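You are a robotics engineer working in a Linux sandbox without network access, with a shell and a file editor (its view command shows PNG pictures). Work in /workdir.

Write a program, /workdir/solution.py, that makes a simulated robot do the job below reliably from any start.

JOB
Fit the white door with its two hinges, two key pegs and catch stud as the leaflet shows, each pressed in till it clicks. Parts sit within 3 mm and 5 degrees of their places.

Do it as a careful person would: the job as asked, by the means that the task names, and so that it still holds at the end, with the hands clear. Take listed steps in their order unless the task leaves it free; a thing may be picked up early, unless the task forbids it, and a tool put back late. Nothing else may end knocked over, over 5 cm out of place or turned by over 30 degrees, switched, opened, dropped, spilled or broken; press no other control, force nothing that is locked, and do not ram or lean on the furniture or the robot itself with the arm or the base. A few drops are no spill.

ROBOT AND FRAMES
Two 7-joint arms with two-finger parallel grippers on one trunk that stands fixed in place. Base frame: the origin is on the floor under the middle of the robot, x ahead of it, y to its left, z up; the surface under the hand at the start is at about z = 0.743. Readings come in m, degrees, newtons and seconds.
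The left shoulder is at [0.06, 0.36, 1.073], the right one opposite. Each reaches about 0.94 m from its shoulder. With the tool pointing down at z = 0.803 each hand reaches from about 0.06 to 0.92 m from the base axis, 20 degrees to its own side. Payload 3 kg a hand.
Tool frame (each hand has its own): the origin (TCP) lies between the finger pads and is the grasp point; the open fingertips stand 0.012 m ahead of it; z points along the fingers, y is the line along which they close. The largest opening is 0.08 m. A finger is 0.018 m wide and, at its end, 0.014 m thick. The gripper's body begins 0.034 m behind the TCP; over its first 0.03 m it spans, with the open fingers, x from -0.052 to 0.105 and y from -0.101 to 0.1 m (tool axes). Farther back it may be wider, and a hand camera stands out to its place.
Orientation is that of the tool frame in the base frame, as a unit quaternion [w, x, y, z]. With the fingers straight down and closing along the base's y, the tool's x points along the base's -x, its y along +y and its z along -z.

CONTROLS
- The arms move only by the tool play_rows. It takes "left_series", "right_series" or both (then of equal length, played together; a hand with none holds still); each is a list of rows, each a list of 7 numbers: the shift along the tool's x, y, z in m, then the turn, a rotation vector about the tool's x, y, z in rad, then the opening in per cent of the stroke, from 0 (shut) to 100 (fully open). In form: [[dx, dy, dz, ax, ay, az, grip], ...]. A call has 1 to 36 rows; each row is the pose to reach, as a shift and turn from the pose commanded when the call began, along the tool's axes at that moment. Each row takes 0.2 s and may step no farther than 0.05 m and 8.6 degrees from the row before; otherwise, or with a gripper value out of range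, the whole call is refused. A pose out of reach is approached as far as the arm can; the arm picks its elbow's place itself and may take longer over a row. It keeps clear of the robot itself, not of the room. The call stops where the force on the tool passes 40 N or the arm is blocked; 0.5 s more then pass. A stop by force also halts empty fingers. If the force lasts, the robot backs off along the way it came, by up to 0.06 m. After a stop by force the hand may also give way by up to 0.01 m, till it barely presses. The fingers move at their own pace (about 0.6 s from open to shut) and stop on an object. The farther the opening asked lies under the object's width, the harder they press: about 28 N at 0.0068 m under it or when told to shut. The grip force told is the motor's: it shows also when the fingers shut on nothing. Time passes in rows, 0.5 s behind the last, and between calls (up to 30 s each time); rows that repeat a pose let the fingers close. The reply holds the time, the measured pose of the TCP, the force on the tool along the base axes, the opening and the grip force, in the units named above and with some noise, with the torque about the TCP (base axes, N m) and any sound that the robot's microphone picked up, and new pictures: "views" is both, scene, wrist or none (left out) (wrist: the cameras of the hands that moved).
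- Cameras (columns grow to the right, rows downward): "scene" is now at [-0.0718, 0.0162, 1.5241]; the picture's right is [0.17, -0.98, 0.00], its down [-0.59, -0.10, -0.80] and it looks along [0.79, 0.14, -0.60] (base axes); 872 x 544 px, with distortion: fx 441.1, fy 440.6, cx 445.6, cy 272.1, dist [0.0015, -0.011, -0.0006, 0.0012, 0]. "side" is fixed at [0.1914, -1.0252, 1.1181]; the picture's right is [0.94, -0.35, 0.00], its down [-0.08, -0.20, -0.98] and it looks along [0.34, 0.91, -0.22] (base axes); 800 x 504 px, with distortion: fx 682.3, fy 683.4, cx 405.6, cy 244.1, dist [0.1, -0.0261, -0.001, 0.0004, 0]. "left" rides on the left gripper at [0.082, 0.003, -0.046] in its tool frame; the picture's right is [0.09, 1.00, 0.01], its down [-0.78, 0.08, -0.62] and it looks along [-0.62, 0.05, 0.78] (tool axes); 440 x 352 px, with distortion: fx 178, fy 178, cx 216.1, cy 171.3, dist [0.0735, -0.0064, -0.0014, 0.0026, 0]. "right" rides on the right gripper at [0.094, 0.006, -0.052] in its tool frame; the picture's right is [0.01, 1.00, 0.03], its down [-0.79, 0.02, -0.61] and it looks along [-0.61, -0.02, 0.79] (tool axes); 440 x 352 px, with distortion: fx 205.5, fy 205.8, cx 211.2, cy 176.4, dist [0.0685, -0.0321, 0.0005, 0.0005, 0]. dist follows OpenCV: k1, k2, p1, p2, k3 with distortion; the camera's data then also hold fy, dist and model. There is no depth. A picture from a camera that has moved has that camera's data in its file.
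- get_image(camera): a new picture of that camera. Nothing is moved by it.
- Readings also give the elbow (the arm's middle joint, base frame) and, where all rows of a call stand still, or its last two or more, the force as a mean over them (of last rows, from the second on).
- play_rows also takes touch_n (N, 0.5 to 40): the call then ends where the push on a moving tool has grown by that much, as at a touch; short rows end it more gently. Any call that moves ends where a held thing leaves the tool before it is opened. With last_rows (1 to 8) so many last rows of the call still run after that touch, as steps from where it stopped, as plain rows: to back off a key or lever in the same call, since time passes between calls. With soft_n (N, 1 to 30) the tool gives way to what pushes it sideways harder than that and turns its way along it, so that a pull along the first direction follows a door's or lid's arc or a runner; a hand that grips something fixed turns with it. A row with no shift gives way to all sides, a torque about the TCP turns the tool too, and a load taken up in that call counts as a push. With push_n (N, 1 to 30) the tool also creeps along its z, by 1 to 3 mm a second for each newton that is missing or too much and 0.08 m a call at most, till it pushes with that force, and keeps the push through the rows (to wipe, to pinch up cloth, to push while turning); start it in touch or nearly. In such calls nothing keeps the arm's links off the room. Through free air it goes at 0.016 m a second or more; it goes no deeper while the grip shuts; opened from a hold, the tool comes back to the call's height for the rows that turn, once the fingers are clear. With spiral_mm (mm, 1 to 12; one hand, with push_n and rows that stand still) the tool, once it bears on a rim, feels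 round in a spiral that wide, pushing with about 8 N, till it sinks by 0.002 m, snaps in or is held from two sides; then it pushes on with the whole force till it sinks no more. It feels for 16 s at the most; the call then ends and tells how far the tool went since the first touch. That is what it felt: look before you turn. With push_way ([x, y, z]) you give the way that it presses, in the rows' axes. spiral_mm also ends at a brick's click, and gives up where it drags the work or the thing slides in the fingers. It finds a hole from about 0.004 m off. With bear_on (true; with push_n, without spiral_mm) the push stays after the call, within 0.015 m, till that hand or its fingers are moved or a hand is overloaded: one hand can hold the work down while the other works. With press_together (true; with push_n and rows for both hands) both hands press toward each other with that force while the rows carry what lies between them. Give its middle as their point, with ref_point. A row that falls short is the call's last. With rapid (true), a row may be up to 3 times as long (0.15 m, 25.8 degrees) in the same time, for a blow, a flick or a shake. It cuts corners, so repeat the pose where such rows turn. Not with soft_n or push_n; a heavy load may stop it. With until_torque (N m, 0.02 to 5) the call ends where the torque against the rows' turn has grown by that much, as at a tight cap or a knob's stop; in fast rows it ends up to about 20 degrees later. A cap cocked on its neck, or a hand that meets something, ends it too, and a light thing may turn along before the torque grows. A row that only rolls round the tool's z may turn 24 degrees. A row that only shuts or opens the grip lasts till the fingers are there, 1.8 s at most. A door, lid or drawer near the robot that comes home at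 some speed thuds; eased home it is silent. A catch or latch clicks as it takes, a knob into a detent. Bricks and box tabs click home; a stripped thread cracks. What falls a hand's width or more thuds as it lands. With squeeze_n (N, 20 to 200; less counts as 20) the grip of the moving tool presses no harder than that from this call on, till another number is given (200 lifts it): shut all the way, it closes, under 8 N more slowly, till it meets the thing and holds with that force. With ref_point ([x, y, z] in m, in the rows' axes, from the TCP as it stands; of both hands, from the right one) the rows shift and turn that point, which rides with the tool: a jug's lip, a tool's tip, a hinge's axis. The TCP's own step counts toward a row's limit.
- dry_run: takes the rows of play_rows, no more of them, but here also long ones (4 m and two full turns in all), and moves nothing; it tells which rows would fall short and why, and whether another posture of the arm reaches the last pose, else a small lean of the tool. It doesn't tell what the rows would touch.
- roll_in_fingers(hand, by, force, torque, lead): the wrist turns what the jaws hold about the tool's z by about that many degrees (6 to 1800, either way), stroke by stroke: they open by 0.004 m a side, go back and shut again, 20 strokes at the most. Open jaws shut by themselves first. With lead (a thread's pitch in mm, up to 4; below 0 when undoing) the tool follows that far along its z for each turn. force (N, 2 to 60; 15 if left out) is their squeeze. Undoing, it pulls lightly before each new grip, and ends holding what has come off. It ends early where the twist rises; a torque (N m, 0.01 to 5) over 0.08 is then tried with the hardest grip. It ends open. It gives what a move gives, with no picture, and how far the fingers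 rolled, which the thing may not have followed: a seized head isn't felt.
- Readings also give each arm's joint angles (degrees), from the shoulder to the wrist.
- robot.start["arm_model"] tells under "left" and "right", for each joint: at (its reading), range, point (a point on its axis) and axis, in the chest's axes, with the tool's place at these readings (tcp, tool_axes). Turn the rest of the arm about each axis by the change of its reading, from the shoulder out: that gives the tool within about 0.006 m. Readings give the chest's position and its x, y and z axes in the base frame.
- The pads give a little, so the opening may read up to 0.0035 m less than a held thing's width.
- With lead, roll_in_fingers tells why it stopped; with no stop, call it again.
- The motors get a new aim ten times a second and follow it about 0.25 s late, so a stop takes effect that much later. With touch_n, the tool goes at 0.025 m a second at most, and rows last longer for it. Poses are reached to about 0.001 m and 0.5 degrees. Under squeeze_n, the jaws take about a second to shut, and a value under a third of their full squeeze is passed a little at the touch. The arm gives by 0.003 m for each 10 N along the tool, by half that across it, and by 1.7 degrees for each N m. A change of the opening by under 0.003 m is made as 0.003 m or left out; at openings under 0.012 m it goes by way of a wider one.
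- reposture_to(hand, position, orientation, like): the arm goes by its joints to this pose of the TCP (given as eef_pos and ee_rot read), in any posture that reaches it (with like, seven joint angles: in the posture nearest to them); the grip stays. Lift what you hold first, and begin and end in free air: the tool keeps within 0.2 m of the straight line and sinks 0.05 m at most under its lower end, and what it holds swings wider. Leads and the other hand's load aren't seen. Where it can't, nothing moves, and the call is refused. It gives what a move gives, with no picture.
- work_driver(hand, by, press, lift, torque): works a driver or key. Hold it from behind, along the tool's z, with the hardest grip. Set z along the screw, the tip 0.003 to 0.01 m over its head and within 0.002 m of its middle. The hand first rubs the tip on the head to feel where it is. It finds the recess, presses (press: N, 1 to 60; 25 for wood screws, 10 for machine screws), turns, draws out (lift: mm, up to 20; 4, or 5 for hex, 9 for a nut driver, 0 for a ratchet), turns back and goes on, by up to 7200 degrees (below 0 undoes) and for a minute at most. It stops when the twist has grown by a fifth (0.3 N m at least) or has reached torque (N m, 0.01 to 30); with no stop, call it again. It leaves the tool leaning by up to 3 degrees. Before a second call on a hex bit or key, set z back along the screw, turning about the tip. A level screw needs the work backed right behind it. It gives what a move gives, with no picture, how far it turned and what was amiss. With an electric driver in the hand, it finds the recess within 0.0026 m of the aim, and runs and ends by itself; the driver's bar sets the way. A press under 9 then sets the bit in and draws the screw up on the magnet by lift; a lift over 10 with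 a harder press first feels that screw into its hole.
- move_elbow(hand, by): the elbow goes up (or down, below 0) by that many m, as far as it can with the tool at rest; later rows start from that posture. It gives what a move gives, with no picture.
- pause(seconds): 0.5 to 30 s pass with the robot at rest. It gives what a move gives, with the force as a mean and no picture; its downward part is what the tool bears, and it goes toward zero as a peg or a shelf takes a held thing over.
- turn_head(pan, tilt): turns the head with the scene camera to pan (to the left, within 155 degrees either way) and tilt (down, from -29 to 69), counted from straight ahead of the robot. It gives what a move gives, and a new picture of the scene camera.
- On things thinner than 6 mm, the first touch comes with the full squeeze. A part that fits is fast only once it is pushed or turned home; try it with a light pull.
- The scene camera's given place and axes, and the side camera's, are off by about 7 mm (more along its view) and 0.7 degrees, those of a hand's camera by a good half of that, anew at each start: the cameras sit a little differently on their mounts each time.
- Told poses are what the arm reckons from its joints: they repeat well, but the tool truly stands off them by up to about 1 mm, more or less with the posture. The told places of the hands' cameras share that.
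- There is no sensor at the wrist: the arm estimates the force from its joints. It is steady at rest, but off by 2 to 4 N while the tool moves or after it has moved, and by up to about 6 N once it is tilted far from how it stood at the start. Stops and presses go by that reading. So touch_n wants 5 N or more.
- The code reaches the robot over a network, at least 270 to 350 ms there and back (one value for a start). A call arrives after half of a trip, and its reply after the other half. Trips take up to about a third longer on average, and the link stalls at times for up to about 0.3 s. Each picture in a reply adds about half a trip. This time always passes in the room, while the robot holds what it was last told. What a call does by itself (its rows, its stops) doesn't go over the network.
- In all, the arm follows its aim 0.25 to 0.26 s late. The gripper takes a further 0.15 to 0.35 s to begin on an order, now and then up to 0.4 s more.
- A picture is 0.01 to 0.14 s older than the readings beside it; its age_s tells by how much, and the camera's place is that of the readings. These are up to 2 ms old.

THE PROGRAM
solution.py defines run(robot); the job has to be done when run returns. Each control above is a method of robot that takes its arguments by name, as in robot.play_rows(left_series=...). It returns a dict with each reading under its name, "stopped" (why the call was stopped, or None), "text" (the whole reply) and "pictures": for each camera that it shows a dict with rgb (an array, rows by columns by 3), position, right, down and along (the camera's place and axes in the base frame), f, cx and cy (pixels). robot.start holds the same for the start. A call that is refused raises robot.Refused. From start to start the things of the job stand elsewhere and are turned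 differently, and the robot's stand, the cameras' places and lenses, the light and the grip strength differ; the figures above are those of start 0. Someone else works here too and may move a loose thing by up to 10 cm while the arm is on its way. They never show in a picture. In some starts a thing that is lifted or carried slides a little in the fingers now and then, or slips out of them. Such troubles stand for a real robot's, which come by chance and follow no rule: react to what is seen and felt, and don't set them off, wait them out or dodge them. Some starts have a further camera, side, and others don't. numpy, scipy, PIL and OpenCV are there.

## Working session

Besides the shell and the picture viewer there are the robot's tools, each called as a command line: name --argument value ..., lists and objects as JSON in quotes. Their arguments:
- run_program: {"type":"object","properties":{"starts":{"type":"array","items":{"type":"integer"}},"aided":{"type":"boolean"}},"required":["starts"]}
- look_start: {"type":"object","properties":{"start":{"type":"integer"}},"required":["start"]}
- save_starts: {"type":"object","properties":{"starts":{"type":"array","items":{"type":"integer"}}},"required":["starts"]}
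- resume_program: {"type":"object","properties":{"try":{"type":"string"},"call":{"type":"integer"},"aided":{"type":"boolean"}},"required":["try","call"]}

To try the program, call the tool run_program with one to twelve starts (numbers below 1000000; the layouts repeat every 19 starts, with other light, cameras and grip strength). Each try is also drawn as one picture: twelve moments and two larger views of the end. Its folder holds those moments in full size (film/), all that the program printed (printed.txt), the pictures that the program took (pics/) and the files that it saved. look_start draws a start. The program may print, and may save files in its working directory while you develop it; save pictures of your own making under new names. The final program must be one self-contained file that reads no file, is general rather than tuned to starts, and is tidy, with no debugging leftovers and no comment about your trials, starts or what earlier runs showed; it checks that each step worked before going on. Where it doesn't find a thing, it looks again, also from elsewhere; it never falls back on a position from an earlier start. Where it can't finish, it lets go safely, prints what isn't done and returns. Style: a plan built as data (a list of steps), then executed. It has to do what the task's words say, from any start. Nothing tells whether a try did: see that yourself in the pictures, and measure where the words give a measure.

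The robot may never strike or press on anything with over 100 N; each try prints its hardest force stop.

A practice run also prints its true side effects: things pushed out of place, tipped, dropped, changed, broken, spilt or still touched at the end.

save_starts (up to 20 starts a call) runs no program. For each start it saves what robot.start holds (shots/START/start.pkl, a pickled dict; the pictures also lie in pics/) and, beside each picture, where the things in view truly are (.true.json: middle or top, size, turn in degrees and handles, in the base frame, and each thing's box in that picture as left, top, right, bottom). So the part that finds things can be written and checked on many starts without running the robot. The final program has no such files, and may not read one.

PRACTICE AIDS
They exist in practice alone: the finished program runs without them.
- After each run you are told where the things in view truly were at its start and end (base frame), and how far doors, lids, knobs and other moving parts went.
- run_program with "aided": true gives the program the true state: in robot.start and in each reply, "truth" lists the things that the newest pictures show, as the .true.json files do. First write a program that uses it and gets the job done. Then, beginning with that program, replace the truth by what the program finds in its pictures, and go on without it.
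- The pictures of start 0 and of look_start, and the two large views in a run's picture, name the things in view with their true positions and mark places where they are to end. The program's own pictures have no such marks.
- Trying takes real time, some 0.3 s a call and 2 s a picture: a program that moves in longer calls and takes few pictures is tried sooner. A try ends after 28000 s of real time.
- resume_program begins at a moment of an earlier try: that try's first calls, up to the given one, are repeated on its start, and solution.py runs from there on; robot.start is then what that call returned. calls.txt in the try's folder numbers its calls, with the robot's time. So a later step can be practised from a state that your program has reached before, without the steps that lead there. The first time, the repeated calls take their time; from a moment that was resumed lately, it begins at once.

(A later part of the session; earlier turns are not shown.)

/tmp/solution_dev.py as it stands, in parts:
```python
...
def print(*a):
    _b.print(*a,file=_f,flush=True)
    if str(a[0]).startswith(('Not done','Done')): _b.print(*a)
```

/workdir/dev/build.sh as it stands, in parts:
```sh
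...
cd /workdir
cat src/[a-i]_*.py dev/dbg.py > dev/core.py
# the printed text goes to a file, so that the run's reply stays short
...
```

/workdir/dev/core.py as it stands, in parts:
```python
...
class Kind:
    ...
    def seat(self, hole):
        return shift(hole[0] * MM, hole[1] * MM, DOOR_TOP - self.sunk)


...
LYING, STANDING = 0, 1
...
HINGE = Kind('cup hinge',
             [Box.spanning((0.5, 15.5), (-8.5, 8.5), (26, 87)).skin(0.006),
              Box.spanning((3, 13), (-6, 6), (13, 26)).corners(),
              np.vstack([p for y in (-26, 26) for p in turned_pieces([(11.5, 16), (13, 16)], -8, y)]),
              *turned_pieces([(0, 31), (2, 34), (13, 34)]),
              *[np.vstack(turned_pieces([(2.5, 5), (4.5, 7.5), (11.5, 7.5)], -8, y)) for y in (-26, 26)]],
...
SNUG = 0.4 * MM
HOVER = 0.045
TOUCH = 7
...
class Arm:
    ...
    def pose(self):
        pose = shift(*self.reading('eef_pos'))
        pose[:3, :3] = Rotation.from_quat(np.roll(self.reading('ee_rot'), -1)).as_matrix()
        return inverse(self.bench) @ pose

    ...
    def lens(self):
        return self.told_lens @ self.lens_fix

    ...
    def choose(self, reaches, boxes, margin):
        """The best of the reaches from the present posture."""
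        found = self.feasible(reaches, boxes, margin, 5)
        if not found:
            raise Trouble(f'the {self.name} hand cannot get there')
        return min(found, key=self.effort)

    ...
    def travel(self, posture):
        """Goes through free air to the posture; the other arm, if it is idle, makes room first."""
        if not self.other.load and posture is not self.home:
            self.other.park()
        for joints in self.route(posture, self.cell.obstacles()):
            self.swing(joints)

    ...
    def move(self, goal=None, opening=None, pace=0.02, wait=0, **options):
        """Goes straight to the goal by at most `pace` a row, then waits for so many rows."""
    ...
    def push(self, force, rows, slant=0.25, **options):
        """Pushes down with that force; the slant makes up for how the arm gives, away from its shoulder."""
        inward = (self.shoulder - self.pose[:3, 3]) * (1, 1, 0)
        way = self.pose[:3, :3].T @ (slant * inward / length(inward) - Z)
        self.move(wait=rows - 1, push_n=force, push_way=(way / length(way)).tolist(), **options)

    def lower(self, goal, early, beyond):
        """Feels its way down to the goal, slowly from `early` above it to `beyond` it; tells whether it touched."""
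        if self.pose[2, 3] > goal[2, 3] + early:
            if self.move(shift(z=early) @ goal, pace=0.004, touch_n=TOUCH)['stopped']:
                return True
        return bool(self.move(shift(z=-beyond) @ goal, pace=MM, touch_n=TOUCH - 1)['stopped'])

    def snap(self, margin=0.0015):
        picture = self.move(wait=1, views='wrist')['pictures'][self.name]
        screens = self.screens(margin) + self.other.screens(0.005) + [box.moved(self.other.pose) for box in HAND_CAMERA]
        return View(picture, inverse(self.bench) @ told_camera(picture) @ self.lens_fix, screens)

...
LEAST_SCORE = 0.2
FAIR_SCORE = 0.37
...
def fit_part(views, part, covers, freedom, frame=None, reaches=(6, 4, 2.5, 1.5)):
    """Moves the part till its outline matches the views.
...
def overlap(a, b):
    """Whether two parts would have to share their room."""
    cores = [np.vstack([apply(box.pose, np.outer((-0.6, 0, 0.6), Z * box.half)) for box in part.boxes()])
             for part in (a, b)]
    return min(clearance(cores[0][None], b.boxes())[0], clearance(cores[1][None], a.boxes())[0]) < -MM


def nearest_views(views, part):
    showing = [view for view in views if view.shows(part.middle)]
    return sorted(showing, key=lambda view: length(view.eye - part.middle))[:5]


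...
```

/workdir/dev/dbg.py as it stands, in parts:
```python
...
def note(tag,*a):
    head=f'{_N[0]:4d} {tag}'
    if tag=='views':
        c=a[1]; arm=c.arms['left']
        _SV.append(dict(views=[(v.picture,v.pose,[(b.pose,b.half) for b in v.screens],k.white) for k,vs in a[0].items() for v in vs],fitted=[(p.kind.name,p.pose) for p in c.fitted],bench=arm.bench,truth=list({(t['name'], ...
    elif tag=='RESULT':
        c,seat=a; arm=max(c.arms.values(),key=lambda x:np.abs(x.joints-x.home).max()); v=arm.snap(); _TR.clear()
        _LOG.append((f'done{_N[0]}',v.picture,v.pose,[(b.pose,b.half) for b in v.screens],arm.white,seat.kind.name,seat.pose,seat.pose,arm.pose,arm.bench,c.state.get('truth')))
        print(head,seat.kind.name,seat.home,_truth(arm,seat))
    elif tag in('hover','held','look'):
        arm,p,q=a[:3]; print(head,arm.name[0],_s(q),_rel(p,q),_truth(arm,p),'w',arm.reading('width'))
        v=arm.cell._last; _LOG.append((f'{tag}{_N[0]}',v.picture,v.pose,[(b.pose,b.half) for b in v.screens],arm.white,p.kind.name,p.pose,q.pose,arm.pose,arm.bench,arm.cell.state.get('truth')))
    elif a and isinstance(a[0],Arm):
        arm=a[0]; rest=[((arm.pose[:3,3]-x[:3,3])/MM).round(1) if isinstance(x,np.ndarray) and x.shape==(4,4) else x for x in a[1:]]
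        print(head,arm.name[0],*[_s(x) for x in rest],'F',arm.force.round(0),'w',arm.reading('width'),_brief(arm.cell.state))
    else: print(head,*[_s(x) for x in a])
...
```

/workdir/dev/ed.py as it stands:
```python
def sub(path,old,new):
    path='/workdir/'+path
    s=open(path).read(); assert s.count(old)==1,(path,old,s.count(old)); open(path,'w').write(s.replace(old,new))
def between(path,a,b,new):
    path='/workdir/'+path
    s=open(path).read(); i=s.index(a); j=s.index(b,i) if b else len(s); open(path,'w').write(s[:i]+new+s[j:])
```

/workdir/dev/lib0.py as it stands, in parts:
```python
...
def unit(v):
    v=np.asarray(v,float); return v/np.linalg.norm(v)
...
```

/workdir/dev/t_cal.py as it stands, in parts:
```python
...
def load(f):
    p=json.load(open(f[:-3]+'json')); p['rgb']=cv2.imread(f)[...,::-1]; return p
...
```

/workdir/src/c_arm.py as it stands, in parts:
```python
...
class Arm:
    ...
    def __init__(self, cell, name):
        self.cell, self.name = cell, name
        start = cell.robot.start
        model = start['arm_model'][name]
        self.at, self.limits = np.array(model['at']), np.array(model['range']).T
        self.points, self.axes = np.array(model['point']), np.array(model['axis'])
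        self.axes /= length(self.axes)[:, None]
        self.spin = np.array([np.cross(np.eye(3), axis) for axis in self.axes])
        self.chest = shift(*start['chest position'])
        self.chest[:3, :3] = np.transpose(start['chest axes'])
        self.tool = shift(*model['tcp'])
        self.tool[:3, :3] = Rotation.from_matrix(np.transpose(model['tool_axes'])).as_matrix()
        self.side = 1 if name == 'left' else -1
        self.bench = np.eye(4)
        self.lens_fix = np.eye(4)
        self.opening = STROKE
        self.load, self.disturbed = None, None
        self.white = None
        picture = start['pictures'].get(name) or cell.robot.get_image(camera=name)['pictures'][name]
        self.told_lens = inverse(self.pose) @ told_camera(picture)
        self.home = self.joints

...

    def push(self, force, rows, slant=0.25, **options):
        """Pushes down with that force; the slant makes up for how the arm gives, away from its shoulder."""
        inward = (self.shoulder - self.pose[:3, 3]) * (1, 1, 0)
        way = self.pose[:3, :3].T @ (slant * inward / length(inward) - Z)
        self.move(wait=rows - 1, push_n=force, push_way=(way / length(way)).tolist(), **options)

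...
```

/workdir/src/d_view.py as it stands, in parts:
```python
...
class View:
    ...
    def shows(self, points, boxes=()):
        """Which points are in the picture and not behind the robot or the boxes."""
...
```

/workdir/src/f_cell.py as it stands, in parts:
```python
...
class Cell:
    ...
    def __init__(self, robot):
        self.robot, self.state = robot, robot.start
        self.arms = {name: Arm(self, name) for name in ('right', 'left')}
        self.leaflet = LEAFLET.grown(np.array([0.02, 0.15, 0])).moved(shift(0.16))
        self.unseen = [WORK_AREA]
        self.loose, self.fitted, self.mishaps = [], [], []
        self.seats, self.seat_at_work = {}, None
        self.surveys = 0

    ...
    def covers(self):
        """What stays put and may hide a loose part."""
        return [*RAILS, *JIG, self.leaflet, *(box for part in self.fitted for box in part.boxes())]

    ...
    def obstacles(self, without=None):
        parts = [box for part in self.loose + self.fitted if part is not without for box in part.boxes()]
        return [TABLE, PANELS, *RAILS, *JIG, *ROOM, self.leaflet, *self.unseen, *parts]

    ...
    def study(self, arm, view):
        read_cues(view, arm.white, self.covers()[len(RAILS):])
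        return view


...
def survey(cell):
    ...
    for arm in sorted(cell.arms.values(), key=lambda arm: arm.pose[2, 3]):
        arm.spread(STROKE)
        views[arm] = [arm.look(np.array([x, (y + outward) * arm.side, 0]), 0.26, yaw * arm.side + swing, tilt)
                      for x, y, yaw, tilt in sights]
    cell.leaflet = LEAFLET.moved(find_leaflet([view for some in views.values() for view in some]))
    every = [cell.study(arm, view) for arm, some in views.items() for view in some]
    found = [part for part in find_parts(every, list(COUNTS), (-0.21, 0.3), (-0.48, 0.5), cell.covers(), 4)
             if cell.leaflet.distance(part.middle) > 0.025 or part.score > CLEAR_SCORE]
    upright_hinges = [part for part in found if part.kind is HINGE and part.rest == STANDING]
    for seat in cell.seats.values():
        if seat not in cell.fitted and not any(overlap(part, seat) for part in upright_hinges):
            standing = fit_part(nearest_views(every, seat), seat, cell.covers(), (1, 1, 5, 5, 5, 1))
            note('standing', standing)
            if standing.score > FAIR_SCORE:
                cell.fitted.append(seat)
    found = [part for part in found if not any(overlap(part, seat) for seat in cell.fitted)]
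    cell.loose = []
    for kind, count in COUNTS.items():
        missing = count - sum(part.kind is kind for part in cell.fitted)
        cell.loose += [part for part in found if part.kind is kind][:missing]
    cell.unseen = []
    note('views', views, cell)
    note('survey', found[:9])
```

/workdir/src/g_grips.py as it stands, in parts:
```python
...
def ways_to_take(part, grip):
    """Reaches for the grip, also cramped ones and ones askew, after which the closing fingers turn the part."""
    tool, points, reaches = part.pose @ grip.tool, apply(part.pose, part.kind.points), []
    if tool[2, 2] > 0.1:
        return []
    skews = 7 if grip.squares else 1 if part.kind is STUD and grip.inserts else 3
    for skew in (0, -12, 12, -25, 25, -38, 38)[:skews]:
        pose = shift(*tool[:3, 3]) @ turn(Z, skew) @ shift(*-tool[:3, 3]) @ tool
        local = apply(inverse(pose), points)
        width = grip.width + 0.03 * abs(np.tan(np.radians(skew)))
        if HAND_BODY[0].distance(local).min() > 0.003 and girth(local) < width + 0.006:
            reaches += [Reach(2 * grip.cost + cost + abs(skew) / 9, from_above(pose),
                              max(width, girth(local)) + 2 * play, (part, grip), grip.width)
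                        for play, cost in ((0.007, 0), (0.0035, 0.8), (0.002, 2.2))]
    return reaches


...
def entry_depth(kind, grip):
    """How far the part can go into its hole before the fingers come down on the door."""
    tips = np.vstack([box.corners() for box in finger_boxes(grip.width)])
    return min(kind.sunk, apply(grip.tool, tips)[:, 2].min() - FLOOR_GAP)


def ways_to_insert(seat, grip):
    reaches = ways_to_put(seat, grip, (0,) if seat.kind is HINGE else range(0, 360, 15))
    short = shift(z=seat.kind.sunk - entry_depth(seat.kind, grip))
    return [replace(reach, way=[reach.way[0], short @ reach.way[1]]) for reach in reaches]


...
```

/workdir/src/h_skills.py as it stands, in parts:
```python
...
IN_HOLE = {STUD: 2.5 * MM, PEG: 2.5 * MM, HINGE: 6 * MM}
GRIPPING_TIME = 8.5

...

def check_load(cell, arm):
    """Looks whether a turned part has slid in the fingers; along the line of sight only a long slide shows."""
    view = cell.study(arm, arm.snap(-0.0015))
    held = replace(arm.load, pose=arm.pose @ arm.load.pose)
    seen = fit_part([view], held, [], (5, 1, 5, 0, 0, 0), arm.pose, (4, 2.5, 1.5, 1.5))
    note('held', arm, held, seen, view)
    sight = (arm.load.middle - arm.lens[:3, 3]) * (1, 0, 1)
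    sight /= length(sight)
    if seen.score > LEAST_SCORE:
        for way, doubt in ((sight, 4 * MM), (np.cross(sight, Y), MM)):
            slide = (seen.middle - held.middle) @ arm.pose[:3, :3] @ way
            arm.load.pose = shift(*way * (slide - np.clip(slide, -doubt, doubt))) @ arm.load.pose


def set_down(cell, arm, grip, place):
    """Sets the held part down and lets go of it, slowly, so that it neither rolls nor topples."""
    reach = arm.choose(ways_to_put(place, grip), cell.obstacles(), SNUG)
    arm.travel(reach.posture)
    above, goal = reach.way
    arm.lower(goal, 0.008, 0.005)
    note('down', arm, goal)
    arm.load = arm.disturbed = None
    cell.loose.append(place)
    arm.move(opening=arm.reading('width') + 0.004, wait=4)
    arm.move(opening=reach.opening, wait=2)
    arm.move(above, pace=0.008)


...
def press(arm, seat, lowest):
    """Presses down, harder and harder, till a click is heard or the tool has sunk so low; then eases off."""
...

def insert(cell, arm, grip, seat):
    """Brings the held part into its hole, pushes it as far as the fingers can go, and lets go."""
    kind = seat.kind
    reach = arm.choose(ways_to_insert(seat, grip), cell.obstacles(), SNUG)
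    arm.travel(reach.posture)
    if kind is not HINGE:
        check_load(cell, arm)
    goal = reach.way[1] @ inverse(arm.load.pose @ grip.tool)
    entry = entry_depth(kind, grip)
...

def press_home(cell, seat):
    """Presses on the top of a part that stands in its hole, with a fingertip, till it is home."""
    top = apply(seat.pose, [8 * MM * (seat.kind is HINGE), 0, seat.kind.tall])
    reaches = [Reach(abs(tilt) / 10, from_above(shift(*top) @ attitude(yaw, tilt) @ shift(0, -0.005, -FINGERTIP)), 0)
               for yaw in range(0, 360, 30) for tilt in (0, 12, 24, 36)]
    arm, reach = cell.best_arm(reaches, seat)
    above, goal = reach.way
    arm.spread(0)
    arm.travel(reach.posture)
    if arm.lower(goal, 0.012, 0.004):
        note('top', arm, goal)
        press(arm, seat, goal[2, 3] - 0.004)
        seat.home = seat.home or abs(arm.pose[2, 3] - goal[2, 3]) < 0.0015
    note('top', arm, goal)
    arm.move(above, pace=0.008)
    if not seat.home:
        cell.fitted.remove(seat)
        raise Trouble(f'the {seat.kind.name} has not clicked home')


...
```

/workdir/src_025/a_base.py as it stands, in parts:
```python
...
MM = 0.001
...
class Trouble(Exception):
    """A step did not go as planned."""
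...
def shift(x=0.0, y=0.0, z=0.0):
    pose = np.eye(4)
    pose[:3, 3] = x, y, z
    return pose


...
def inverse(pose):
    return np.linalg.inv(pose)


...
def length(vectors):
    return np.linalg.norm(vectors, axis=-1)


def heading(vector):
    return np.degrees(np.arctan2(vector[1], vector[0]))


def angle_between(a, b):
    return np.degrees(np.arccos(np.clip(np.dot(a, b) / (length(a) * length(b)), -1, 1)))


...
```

```bash
cd /workdir; grep -B12 -A14 'does not meet' runs/032_start3001/notes.txt | cut -c1-170;  sed -n 264,320p src/e_find.py; grep -h -E ' entered | rim ' runs/03[02]*/notes.txt | awk '{print}' | cut -c1-110 | sed -E 's/ stopped.*//' | sort -k12 | awk 'NR%3==0' | head -60
```

```text
 296 inserted l [0.6 0.1 0.8] 0.0107 F [ 1. -2.  4.] w 0.018 
 298 RESULT cup hinge True true[-0.3 -0.   0.2] dtilt 0
 299 plan l:w17z72a87/0->inge1(20,95,90) l:w17z64a-0/0->inge0(102,130,0)
 305 look l inge0(54,278,-96)0.87 d[-0.   0.6 -0.1] r[-0.3 -0.   0.1] true[-0.7  0.7  0.3] dtilt 0 w 0.0799
 308 hover l inge0(53,278,-96)0.68 d[-0.  -0.8 -0.2] r[-0.2  0.   0. ] true[-0.7  0.   0.4] dtilt 0 w 0.0449
 312 shut l 0.017 795.5 F [-1.  1.  2.] w 0.0173 
 317 down l [0.5 0.  1.3] F [-1. -1.  3.] w 0.0173 stopped in row 10 (left hand): touch
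 326 hole left [-0.9 -0.7]
 328 look l inge1(21,81,87)0.70 d[-14.   -0.8   0. ] r[ 0.   0.  -2.9] true[-14.3  -1.3  -0.3] dtilt 0 w 0.0799
 331 hover l inge1(21,81,87)0.71 d[0.4 0.2 0. ] r[0.  0.  0.1] true[-0.3 -0.5 -0.3] dtilt 0 w 0.0449
 335 shut l 0.017 852.5 F [ 1. -1.  2.] w 0.018 
 339 entered l [ 0.3 -0.2 22. ] -0.01049 F [-2. -1.  2.] w 0.0173 stopped in row 3 (left hand): touch
fit the left hinge: the cup hinge does not meet the door where it should
 345 down l [ 0.4  0.2 23.7] F [-2. -1.  3.] w 0.0173 stopped in row 9 (left hand): touch
 375 standing inge0(102,129,-0)
 375 survey inge1(-35,-95,1)0.69
 375 plan l:w17z64a-0/0->inge0(102,129,0)
 378 hole left [-1.1 -0.6]
 380 look l inge1(-35,-95,0)0.68 d[ 0.3 -0.2  0. ] r[ 0.   0.  -1.2] true[ 0.2 -0.4 -0.3] dtilt 0 w 0.0799
 383 hover l inge1(-35,-95,-1)0.74 d[ 0.2 -0.5  0. ] r[ 0.   0.  -0.6] true[-0.2 -0.2 -0.3] dtilt 0 w 0.0449
 387 shut l 0.017 988.1 F [-1. -0.  1.] w 0.018 
 393 entered l [0.2 0.1 7.9] 0.003606 F [1. 0. 0.] w 0.018 stopped in row 9 (left hand): touch
 394 rim l [-1.  -0.1  2.2] 0.009306 F [2. 1. 8.] w 0.018 
 395 push l 12 F [ 3.  1. 11.] w 0.018 
 396 push l 18 F [ 1.  0. 17.] w 0.018 
 397 push l 24 F [ 4. -2. 24.] w 0.018 heard: snap
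 398 inserted l [ 0.5 -0.2  1. ] 0.01051 F [ 6. -2.  3.] w 0.018 

def nearest_views(views, part):
    showing = [view for view in views if view.shows(part.middle)]
    return sorted(showing, key=lambda view: length(view.eye - part.middle))[:5]


def find_parts(views, kinds, xs, ys, covers, count):
    """The parts of these kinds that lie within the bounds, the clearest first."""
    fits = []
    for kind in kinds:
        guesses = likely_hinges(views, xs, ys, count) if kind is HINGE else likely_places(views, kind, xs, ys, count)
        for guess in guesses:
            near = nearest_views(views, guess)
            part = fit_part(near, guess, covers, ON_FLOOR, reaches=(6, 4, 2.5))
            if part.score > LEAST_SCORE / 2:
                part = fit_part(near, rested(part), covers, ON_FLOOR, reaches=(2.5, 1.5))
                doubt = 0.04 * (part.rest > STANDING)
                fits.append(replace(part, score=part.score - doubt))
                if len(near) > 1 and part.score > LEAST_SCORE:
                    leaning = fit_part(near, part, covers, ANY_WAY)
                    points = apply(leaning.pose, kind.points)
                    if strayed(part, leaning) > 0.004 and (points[:, 2] > floor_under(points) - 0.004).all():
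                        score = min(leaning.score - doubt - 0.06, 0.42 + leaning.score / 10)
                        fits.append(replace(leaning, score=score))
    parts = []
    for part in sorted(fits, key=lambda part: -part.score):
        shaded = clearance(part.middle[None, None], [box for other in parts for box in other.boxes()])[0] < 0.012
        if part.score > (CLEAR_SCORE if shaded else LEAST_SCORE) and not any(overlap(part, other) for other in parts):
            parts.append(part)
    return parts


def find_leaflet(views):
    """The pose of the middle of the leaflet's lower edge."""
    board = turn(Y, LEAFLET_LEAN)
    rim = [((0, y, 0), -Z) for y in np.linspace(-0.2, 0.2, 21)]
    rim += [((0, 0.21 * side, z), side * Y) for z in np.linspace(0.01, 0.2, 8) for side in (-1, 1)]
    points, outward = (np.array(x, float) for x in zip(*rim))
    whites = [np.log(view.rgb.min(2) + 30) for view in views]

    def merit(guesses, width):
        poses = np.array([shift(x, y) @ turn(Z, yaw) @ board for x, y, yaw in guesses])
        inside, outside = (apply(poses, points + s * width * outward) for s in (-1, 1))
        total = 0
        for view, white in zip(views, whites):
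            seen = view.shows(apply(poses, points), [DOOR.grown(0.002)]) & ~DOOR.hides(view.eye, outside)
            step = sample(white, view.project(inside)) - sample(white, view.project(outside))
            total = total + (seen * np.clip(step, -0.5, 0.5)).sum(1)
        return total

    best = np.array([0.23, 0, 0])
    for counts, steps in (((11, 5, 6), (0.01, 0.04, 3)), ((2, 5, 2), (0.004, 0.008, 1)),
                          ((2, 2, 2), (0.001, 0.003, 0.3))):
        guesses = best + np.array(list(itertools.product(*(range(-n, n + 1) for n in counts)))) * steps
        best = guesses[merit(guesses, 0.002 + steps[0]).argmax()]
    return shift(*best[:2]) @ turn(Z, best[2])

 186 entered l [-0.5 -0.3  7. ] 0.005024 F [-1. -2.  0.] w 0.0118
 140 entered r [-0.4  0.4  0. ] 0.00637 F [-0.  1.  0.] w 0.0145 
 194 entered r [ 0.  -0.1  6.9] 0.005137 F [-0.  1.  1.] w 0.012
 266 entered l [ 0.   0.1 10.4] 0.00112 F [-0.  1.  1.] w 0.018
 295 entered l [ 0.6 -0.3  2.6] 0.008916 F [-1.  1.  1.] w 0.018
 140 entered r [ 0.3 -0.2 11.7] 0.0002933 F [-2.  1.  2.] w 0.0119
 106 entered r [-0.2 -0.2 -0. ] 0.00642 F [-0.  1.  2.] w 0.0145 
 302 entered l [ 0.3  0.1 11.7] -0.0001967 F [-1. -1.  2.] w 0.018
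 323 entered l [0.8 0.  1.5] 0.009965 F [ 2. -2.  3.] w 0.018
 314 rim l [-1.6  0.4  2.2] 0.009298 F [ 2. -1.  8.] w 0.0179 
  87 entered r [ 0.1 -0.2  0.1] 0.006265 F [ 0. -0.  3.] w 0.0144 
 157 rim l [ 0.1 -0.3 11.2] 0.0007687 F [ 1. -0. 10.] w 0.0121 
 141 entered l [ 0.2  0.6 11.1] 0.0009283 F [ 2. -1. -1.] w 0.0118
  87 entered r [ 0.  -0.4  6.7] -0.0006381 F [-3. -2. -1.] w 0.0144
 313 entered l [-0.4  0.3 10.2] 0.001298 F [ 2. -1. -1.] w 0.0179
 357 rim l [-1.6  0.5  2. ] 0.009506 F [ 1. -2.  7.] w 0.018 
 243 entered l [0.  0.2 5.9] 0.006127 F [ 0. -1. -2.] w 0.0122
 299 entered l [ 0.4 -0.4  2.5] 0.009046 F [1. 1. 0.] w 0.018
 253 rim l [-1.2  0.8  1.2] 0.01034 F [ 1.  2. 10.] w 0.018 
 287 rim r [-0.3  0.1 11. ] 0.001048 F [-1. -0. 11.] w 0.012 
 150 entered l [ 0.2 -0.4  5.5] 0.006463 F [1. 1. 2.] w 0.0121
 250 entered l [ 0.  -0.2  1.8] 0.009713 F [1. 2. 3.] w 0.018
 197 rim r [-0.2 -0.9  6.2] 0.005809 F [2. 1. 9.] w 0.0119 
 155 entered l [-0.1 -0.7 11.3] 0.0007396 F [-2.  1. -0.] w 0.012
 156 entered l [-0.  -0.2 11.2] 0.0007687 F [2. 1. 1.] w 0.0121
 255 entered l [-0.5  0.3  7.7] 0.004304 F [0. 1. 2.] w 0.0122
  87 entered r [0.1 0.3 0.3] 0.006119 F [-1.  2. -4.] w 0.0143 
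 167 entered r [-0.1  0.1  5.1] 0.001311 F [-3. -2. -1.] w 0.0144
 168 rim r [-0.3  0.2  5.1] 0.001311 F [-4. -4. 12.] w 0.0144 
  87 entered r [0.  0.1 0.7] 0.00566 F [-1. -2.  1.] w 0.0148 
 299 entered r [0.3 0.4 2.6] 0.008945 F [-3. -2.  2.] w 0.018
 356 entered l [-0.5  0.   9.3] 0.002206 F [0. 1. 2.] w 0.018
 267 rim l [-2.2  0.4  1.5] 0.01002 F [3. 1. 7.] w 0.018 
 376 entered r [0.3 0.  1.7] 0.009844 F [-0.  1.  0.] w 0.0182
 332 rim r [-0.6 -0.5 11.1] 0.0004293 F [1. 1. 9.] w 0.0182 
```

```bash
cd /workdir/dev; cat > /tmp/e1.py <<'X'
from ed import *
between('src/h_skills.py','def check_load(','def set_down(','''def check_load(cell, arm):
    """Looks how far a turned part has slid in the fingers; only a slide across the line of sight shows."""
    view = cell.study(arm, arm.snap(-0.0015))
    held = replace(arm.load, pose=arm.pose @ arm.load.pose)
    seen = fit_part([view], held, [], (5, 1, 5, 0, 0, 0), arm.pose, (4, 2.5, 1.5, 1.5))
    note('held', arm, held, seen, view)
    across = unit(np.cross(arm.load.middle - arm.lens[:3, 3], Y))
    if seen.score > LEAST_SCORE:
        slide = (seen.middle - held.middle) @ arm.pose[:3, :3] @ across
        arm.load.pose = shift(*across * (slide - np.clip(slide, -MM, MM))) @ arm.load.pose


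''')
sub('src/a_base.py','''def heading(vector):''','''def unit(vectors):
    return vectors / length(vectors)[..., None]


def heading(vector):''')
between('src/h_skills.py','def insert(','def press_home(','''def feel_for_hole(arm, seat, goal, entry):
    """Dips the held part till it sinks into its hole, first along the line on which it can slide in the fingers."""
    kind, sideways = seat.kind, goal[:3, 1]
    onward = np.cross(sideways, Z)
    onward *= np.copysign(1, onward @ goal[:3, 2])
    depths = {}

    def depth():
        return entry + goal[2, 3] - arm.pose[2, 3]

    def rim():
        return min([0, *depths.values()])

    def dip(spot):
        target = shift(*np.dot(spot, [onward, sideways]) * MM) @ goal
        if depths:
            arm.move(shift(z=depth() - rim() + 0.003) @ arm.pose, pace=0.002)
            arm.move(shift(z=entry - depth()) @ target, pace=0.003)
        touched = arm.lower(target, entry - rim() + 0.004, 0.004 * (entry == kind.sunk))
        note('entered', arm, goal, depth())
        if depth() < -0.007 or (entry == kind.sunk and not touched):
            raise Trouble(f'the {kind.name} does not meet the door where it should')
        if depth() < IN_HOLE[kind]:
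            arm.push(10, 6)
            note('rim', arm, goal, depth())
        depths[spot] = depth()
        return seat.home or depth() - rim() >= IN_HOLE[kind]

    arm.move(shift(z=entry + 0.012) @ goal, pace=0.006, touch_n=TOUCH)
    for spot in DIPS:
        if dip(spot) or (max(depths.values()) - rim() >= IN_HOLE[kind] and dip(max(depths, key=depths.get))):
            return
    raise Trouble(f'the {kind.name} does not go into its hole')


def insert(cell, arm, grip, seat):
    """Brings the held part into its hole, pushes it as far as the fingers can go, and lets go."""
    reach = arm.choose(ways_to_insert(seat, grip), cell.obstacles(), SNUG)
    arm.travel(reach.posture)
    if seat.kind is not HINGE:
        check_load(cell, arm)
    note('bias', arm)
    goal = reach.way[1] @ inverse(arm.load.pose @ grip.tool)
    entry = entry_depth(seat.kind, grip)
    cell.entered.add(seat)
    feel_for_hole(arm, seat, goal, entry)
    press(arm, seat, goal[2, 3] + (-0.005 if entry == seat.kind.sunk else 0.003))
    note('inserted', arm, goal)
    arm.load = arm.disturbed = None
    cell.fitted.append(seat)
    arm.move(opening=reach.opening, wait=3)
    arm.move(shift(z=HOVER) @ arm.pose, pace=0.008)


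''')
sub('src/h_skills.py','GRIPPING_TIME = 8.5','DIPS = [(0, 0), (2.5, 0), (-2.5, 0), (5, 0), (-5, 0), (1.2, 2), (1.2, -2), (-1.2, 2), (-1.2, -2), (7.5, 0)]\nGRIPPING_TIME = 8.5')
sub('src/h_skills.py','''        seat.home = seat.home or abs(arm.pose[2, 3] - goal[2, 3]) < 0.0015
''','''        seat.home = seat.home or abs(arm.pose[2, 3] - goal[2, 3]) < 0.0015
    else:
        cell.entered.discard(seat)
''')
sub('src/f_cell.py','self.seats, self.seat_at_work = {}, None','self.seats, self.entered, self.seat_at_work = {}, set(), None')
between('src/f_cell.py','    upright_hinges =','    found = [part for part in found if not any(overlap(part, seat) for seat in cell.fitted)]','''    for seat in cell.entered.difference(cell.fitted):
        standing = fit_part(nearest_views(every, seat), seat, cell.covers(), (1, 1, 5, 5, 5, 1))
        rivals = [part for part in found if part.kind is seat.kind and overlap(part, seat)
                  and (part.score > standing.score or (part.kind, part.rest) == (HINGE, STANDING))]
        note('standing', standing, rivals)
        if standing.score > FAIR_SCORE and not rivals:
            cell.fitted.append(seat)
''')
sub('src/g_grips.py','''    if tool[2, 2] > 0.1:
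        return []
''','''    tipped = angle_between(part.pose[2, :3], part.kind.rests[part.rest][2, :3]) > 3
    if tool[2, 2] > 0.1 or (tipped and grip.inserts and part.kind is not HINGE):
        return []
''')
sub('dev/dbg.py',"    elif tag=='RESULT':","""    elif tag=='bias':
        if _BIAS:
            b=_BIAS.pop(0); arm=a[0]; w=unit(np.cross(Y,arm.load.pose[:3,2])); arm.load.pose=shift(*w*b*MM)@arm.load.pose; print(head,b)
    elif tag=='RESULT':""")
sub('dev/dbg.py',"_N=[0]\n","_N=[0]\n_BIAS=[3.7,-3.7,5,-4,6]\n")
X
PYTHONPATH=.:$PYTHONPATH python /tmp/e1.py; ./build.sh; grep -n "/ length(" ../src/*.py | cut -c1-190
```

```text
../src/a_base.py:67:    return vectors / length(vectors)[..., None]
../src/b_kit.py:45:    along = sides[side] / length(sides[side])[:, None]
../src/c_arm.py:365:        way = self.pose[:3, :3].T @ (slant * inward / length(inward) - Z)
../src/c_arm.py:366:        self.move(wait=rows - 1, push_n=force, push_way=(way / length(way)).tolist(), **options)
../src/e_find.py:79:    keep = length(along) > 0.4 * MM * view.focus[0] / length(points - eye)
../src/e_find.py:80:    return points[keep], (along[:, ::-1] * (1, -1))[keep] / length(along[keep])[:, None]
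../src/e_find.py:100:    share = 1 - (run[side] - marks) / length(normals[side])
../src/e_find.py:105:    return points[keep], (normals[side] / length(normals[side])[:, None])[keep]
../src/e_find.py:119:    reach = max(reach * view.focus[0] / length(toward), 1.5)
```

```bash
cd /workdir/dev; cat > /tmp/e1.py <<'X'
from ed import *
sub('src/b_kit.py','sides[side] / length(sides[side])[:, None]','unit(sides[side])')
sub('src/c_arm.py','def push(self, force, rows, slant=0.25, **options):','def push(self, force, rows):')
sub('src/c_arm.py','Pushes down with that force; the slant makes up','Pushes down with that force; a slant makes up')
sub('src/c_arm.py','''        way = self.pose[:3, :3].T @ (slant * inward / length(inward) - Z)
        self.move(wait=rows - 1, push_n=force, push_way=(way / length(way)).tolist(), **options)
''','''        way = self.pose[:3, :3].T @ unit(0.25 * unit(inward) - Z)
        self.move(wait=rows - 1, push_n=force, push_way=way.tolist())
''')
sub('src/c_arm.py','''np.array(model['axis'])
        self.axes /= length(self.axes)[:, None]
''','''unit(np.array(model['axis']))
''')
sub('src/e_find.py','(along[:, ::-1] * (1, -1))[keep] / length(along[keep])[:, None]','unit(along[keep, ::-1] * (1, -1))')
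sub('src/e_find.py','(normals[side] / length(normals[side])[:, None])[keep]','unit(normals[side])[keep]')
X
PYTHONPATH=.:$PYTHONPATH python /tmp/e1.py; ./final.sh /tmp/f.py; ./build.sh; OMP_NUM_THREADS=1 timeout 570 python fake.py 0 2 1
```

```text
1975 lines, longest 120
0 ok high 0.18
1 ok high 0.15
```

run_program --starts '[3002,3008,3010,3011]' --aided true

```text
start 3002: the program ran to its end; ended at 1158 s after 512 calls; force stops 0; side effects: none; picture: runs/033_start3002/film.png
truly, at the start (base frame, m): catch stud middle [0.71, -0.262, 0.751], turned 93.0 degrees; key peg middle [0.674, -0.165, 0.752], turned 175.0 degrees; key peg middle [0.656, -0.123, 0.752], turned 103.0 degrees; cup hinge middle [0.561, 0.511, 0.753], turned 144.0 degrees; cup hinge middle [0.752, 0.445, 0.753], turned 130.0 degrees; key cupboard door middle [0.729, 0.145, 0.752], turned -80.0 degrees
truly, at the end (base frame, m): catch stud middle [0.629, 0.129, 0.769], turned -164.0 degrees; key peg middle [0.695, 0.14, 0.776], turned -109.0 degrees; key peg middle [0.764, 0.151, 0.776], turned 116.0 degrees; cup hinge middle [0.809, 0.291, 0.794], turned -80.0 degrees; cup hinge middle [0.853, 0.035, 0.794], turned -80.0 degrees
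Done: all five fittings have clicked home.

start 3008: the program ran to its end; ended at 829 s after 363 calls; force stops 0; side effects: none; picture: runs/033_start3008/film.png
truly, at the start (base frame, m): catch stud middle [0.669, -0.197, 0.757], turned 70.0 degrees; key peg middle [0.806, -0.252, 0.759], turned 11.0 degrees; key peg middle [0.651, -0.311, 0.759], turned -55.0 degrees; cup hinge middle [0.692, 0.303, 0.759], turned -100.0 degrees; cup hinge middle [0.921, 0.334, 0.759], turned -54.0 degrees; key cupboard door middle [0.747, 0.038, 0.758], turned -100.0 degrees
truly, at the end (base frame, m): catch stud middle [0.646, 0.056, 0.775], turned 50.0 degrees; key peg middle [0.712, 0.044, 0.782], turned 171.0 degrees; key peg middle [0.781, 0.032, 0.782], turned -131.0 degrees; cup hinge middle [0.825, -0.108, 0.8], turned -100.0 degrees; cup hinge middle [0.871, 0.148, 0.8], turned -100.0 degrees
Done: all five fittings have clicked home.

start 3010: the program ran to its end; ended at 1369 s after 575 calls; force stops 0; side effects: none; picture: runs/033_start3010/film.png
truly, at the start (base frame, m): catch stud middle [0.608, -0.313, 0.755], turned 137.0 degrees; key peg middle [0.753, -0.25, 0.756], turned -126.0 degrees; key peg middle [0.699, -0.344, 0.756], turned -9.0 degrees; cup hinge middle [0.69, 0.321, 0.756], turned -54.0 degrees; cup hinge middle [0.821, 0.291, 0.756], turned 123.0 degrees; key cupboard door middle [0.753, 0.001, 0.756], turned -96.0 degrees; fittings leaflet middle [1.051, 0.082, 0.879], turned -105.0 degrees
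truly, at the end (base frame, m): catch stud middle [0.651, 0.011, 0.772], turned -156.0 degrees; key peg middle [0.718, 0.004, 0.779], turned 173.0 degrees; key peg middle [0.787, -0.003, 0.779], turned 114.0 degrees; cup hinge middle [0.84, -0.14, 0.797], turned -96.0 degrees; cup hinge middle [0.868, 0.118, 0.797], turned -96.0 degrees
Done: all five fittings have clicked home.

start 3011: the program ran to its end; ended at 1291 s after 555 calls; force stops 0; side effects: none; picture: runs/033_start3011/film.png
truly, at the start (base frame, m): catch stud middle [0.684, -0.385, 0.753], turned -103.0 degrees; key peg middle [0.753, -0.486, 0.754], turned -126.0 degrees; key peg middle [0.755, -0.442, 0.754], turned -16.0 degrees; cup hinge middle [0.895, 0.087, 0.754], turned -16.0 degrees; cup hinge middle [0.779, 0.127, 0.754], turned 43.0 degrees; key cupboard door middle [0.728, -0.14, 0.754], turned -105.0 degrees
truly, at the end (base frame, m): catch stud middle [0.629, -0.113, 0.77], turned -136.0 degrees; key peg middle [0.761, -0.149, 0.778], turned 119.0 degrees; key peg middle [0.694, -0.131, 0.778], turned 164.0 degrees; cup hinge middle [0.86, -0.041, 0.795], turned -105.0 degrees; cup hinge middle [0.793, -0.292, 0.795], turned -105.0 degrees
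Done: all five fittings have clicked home.
```

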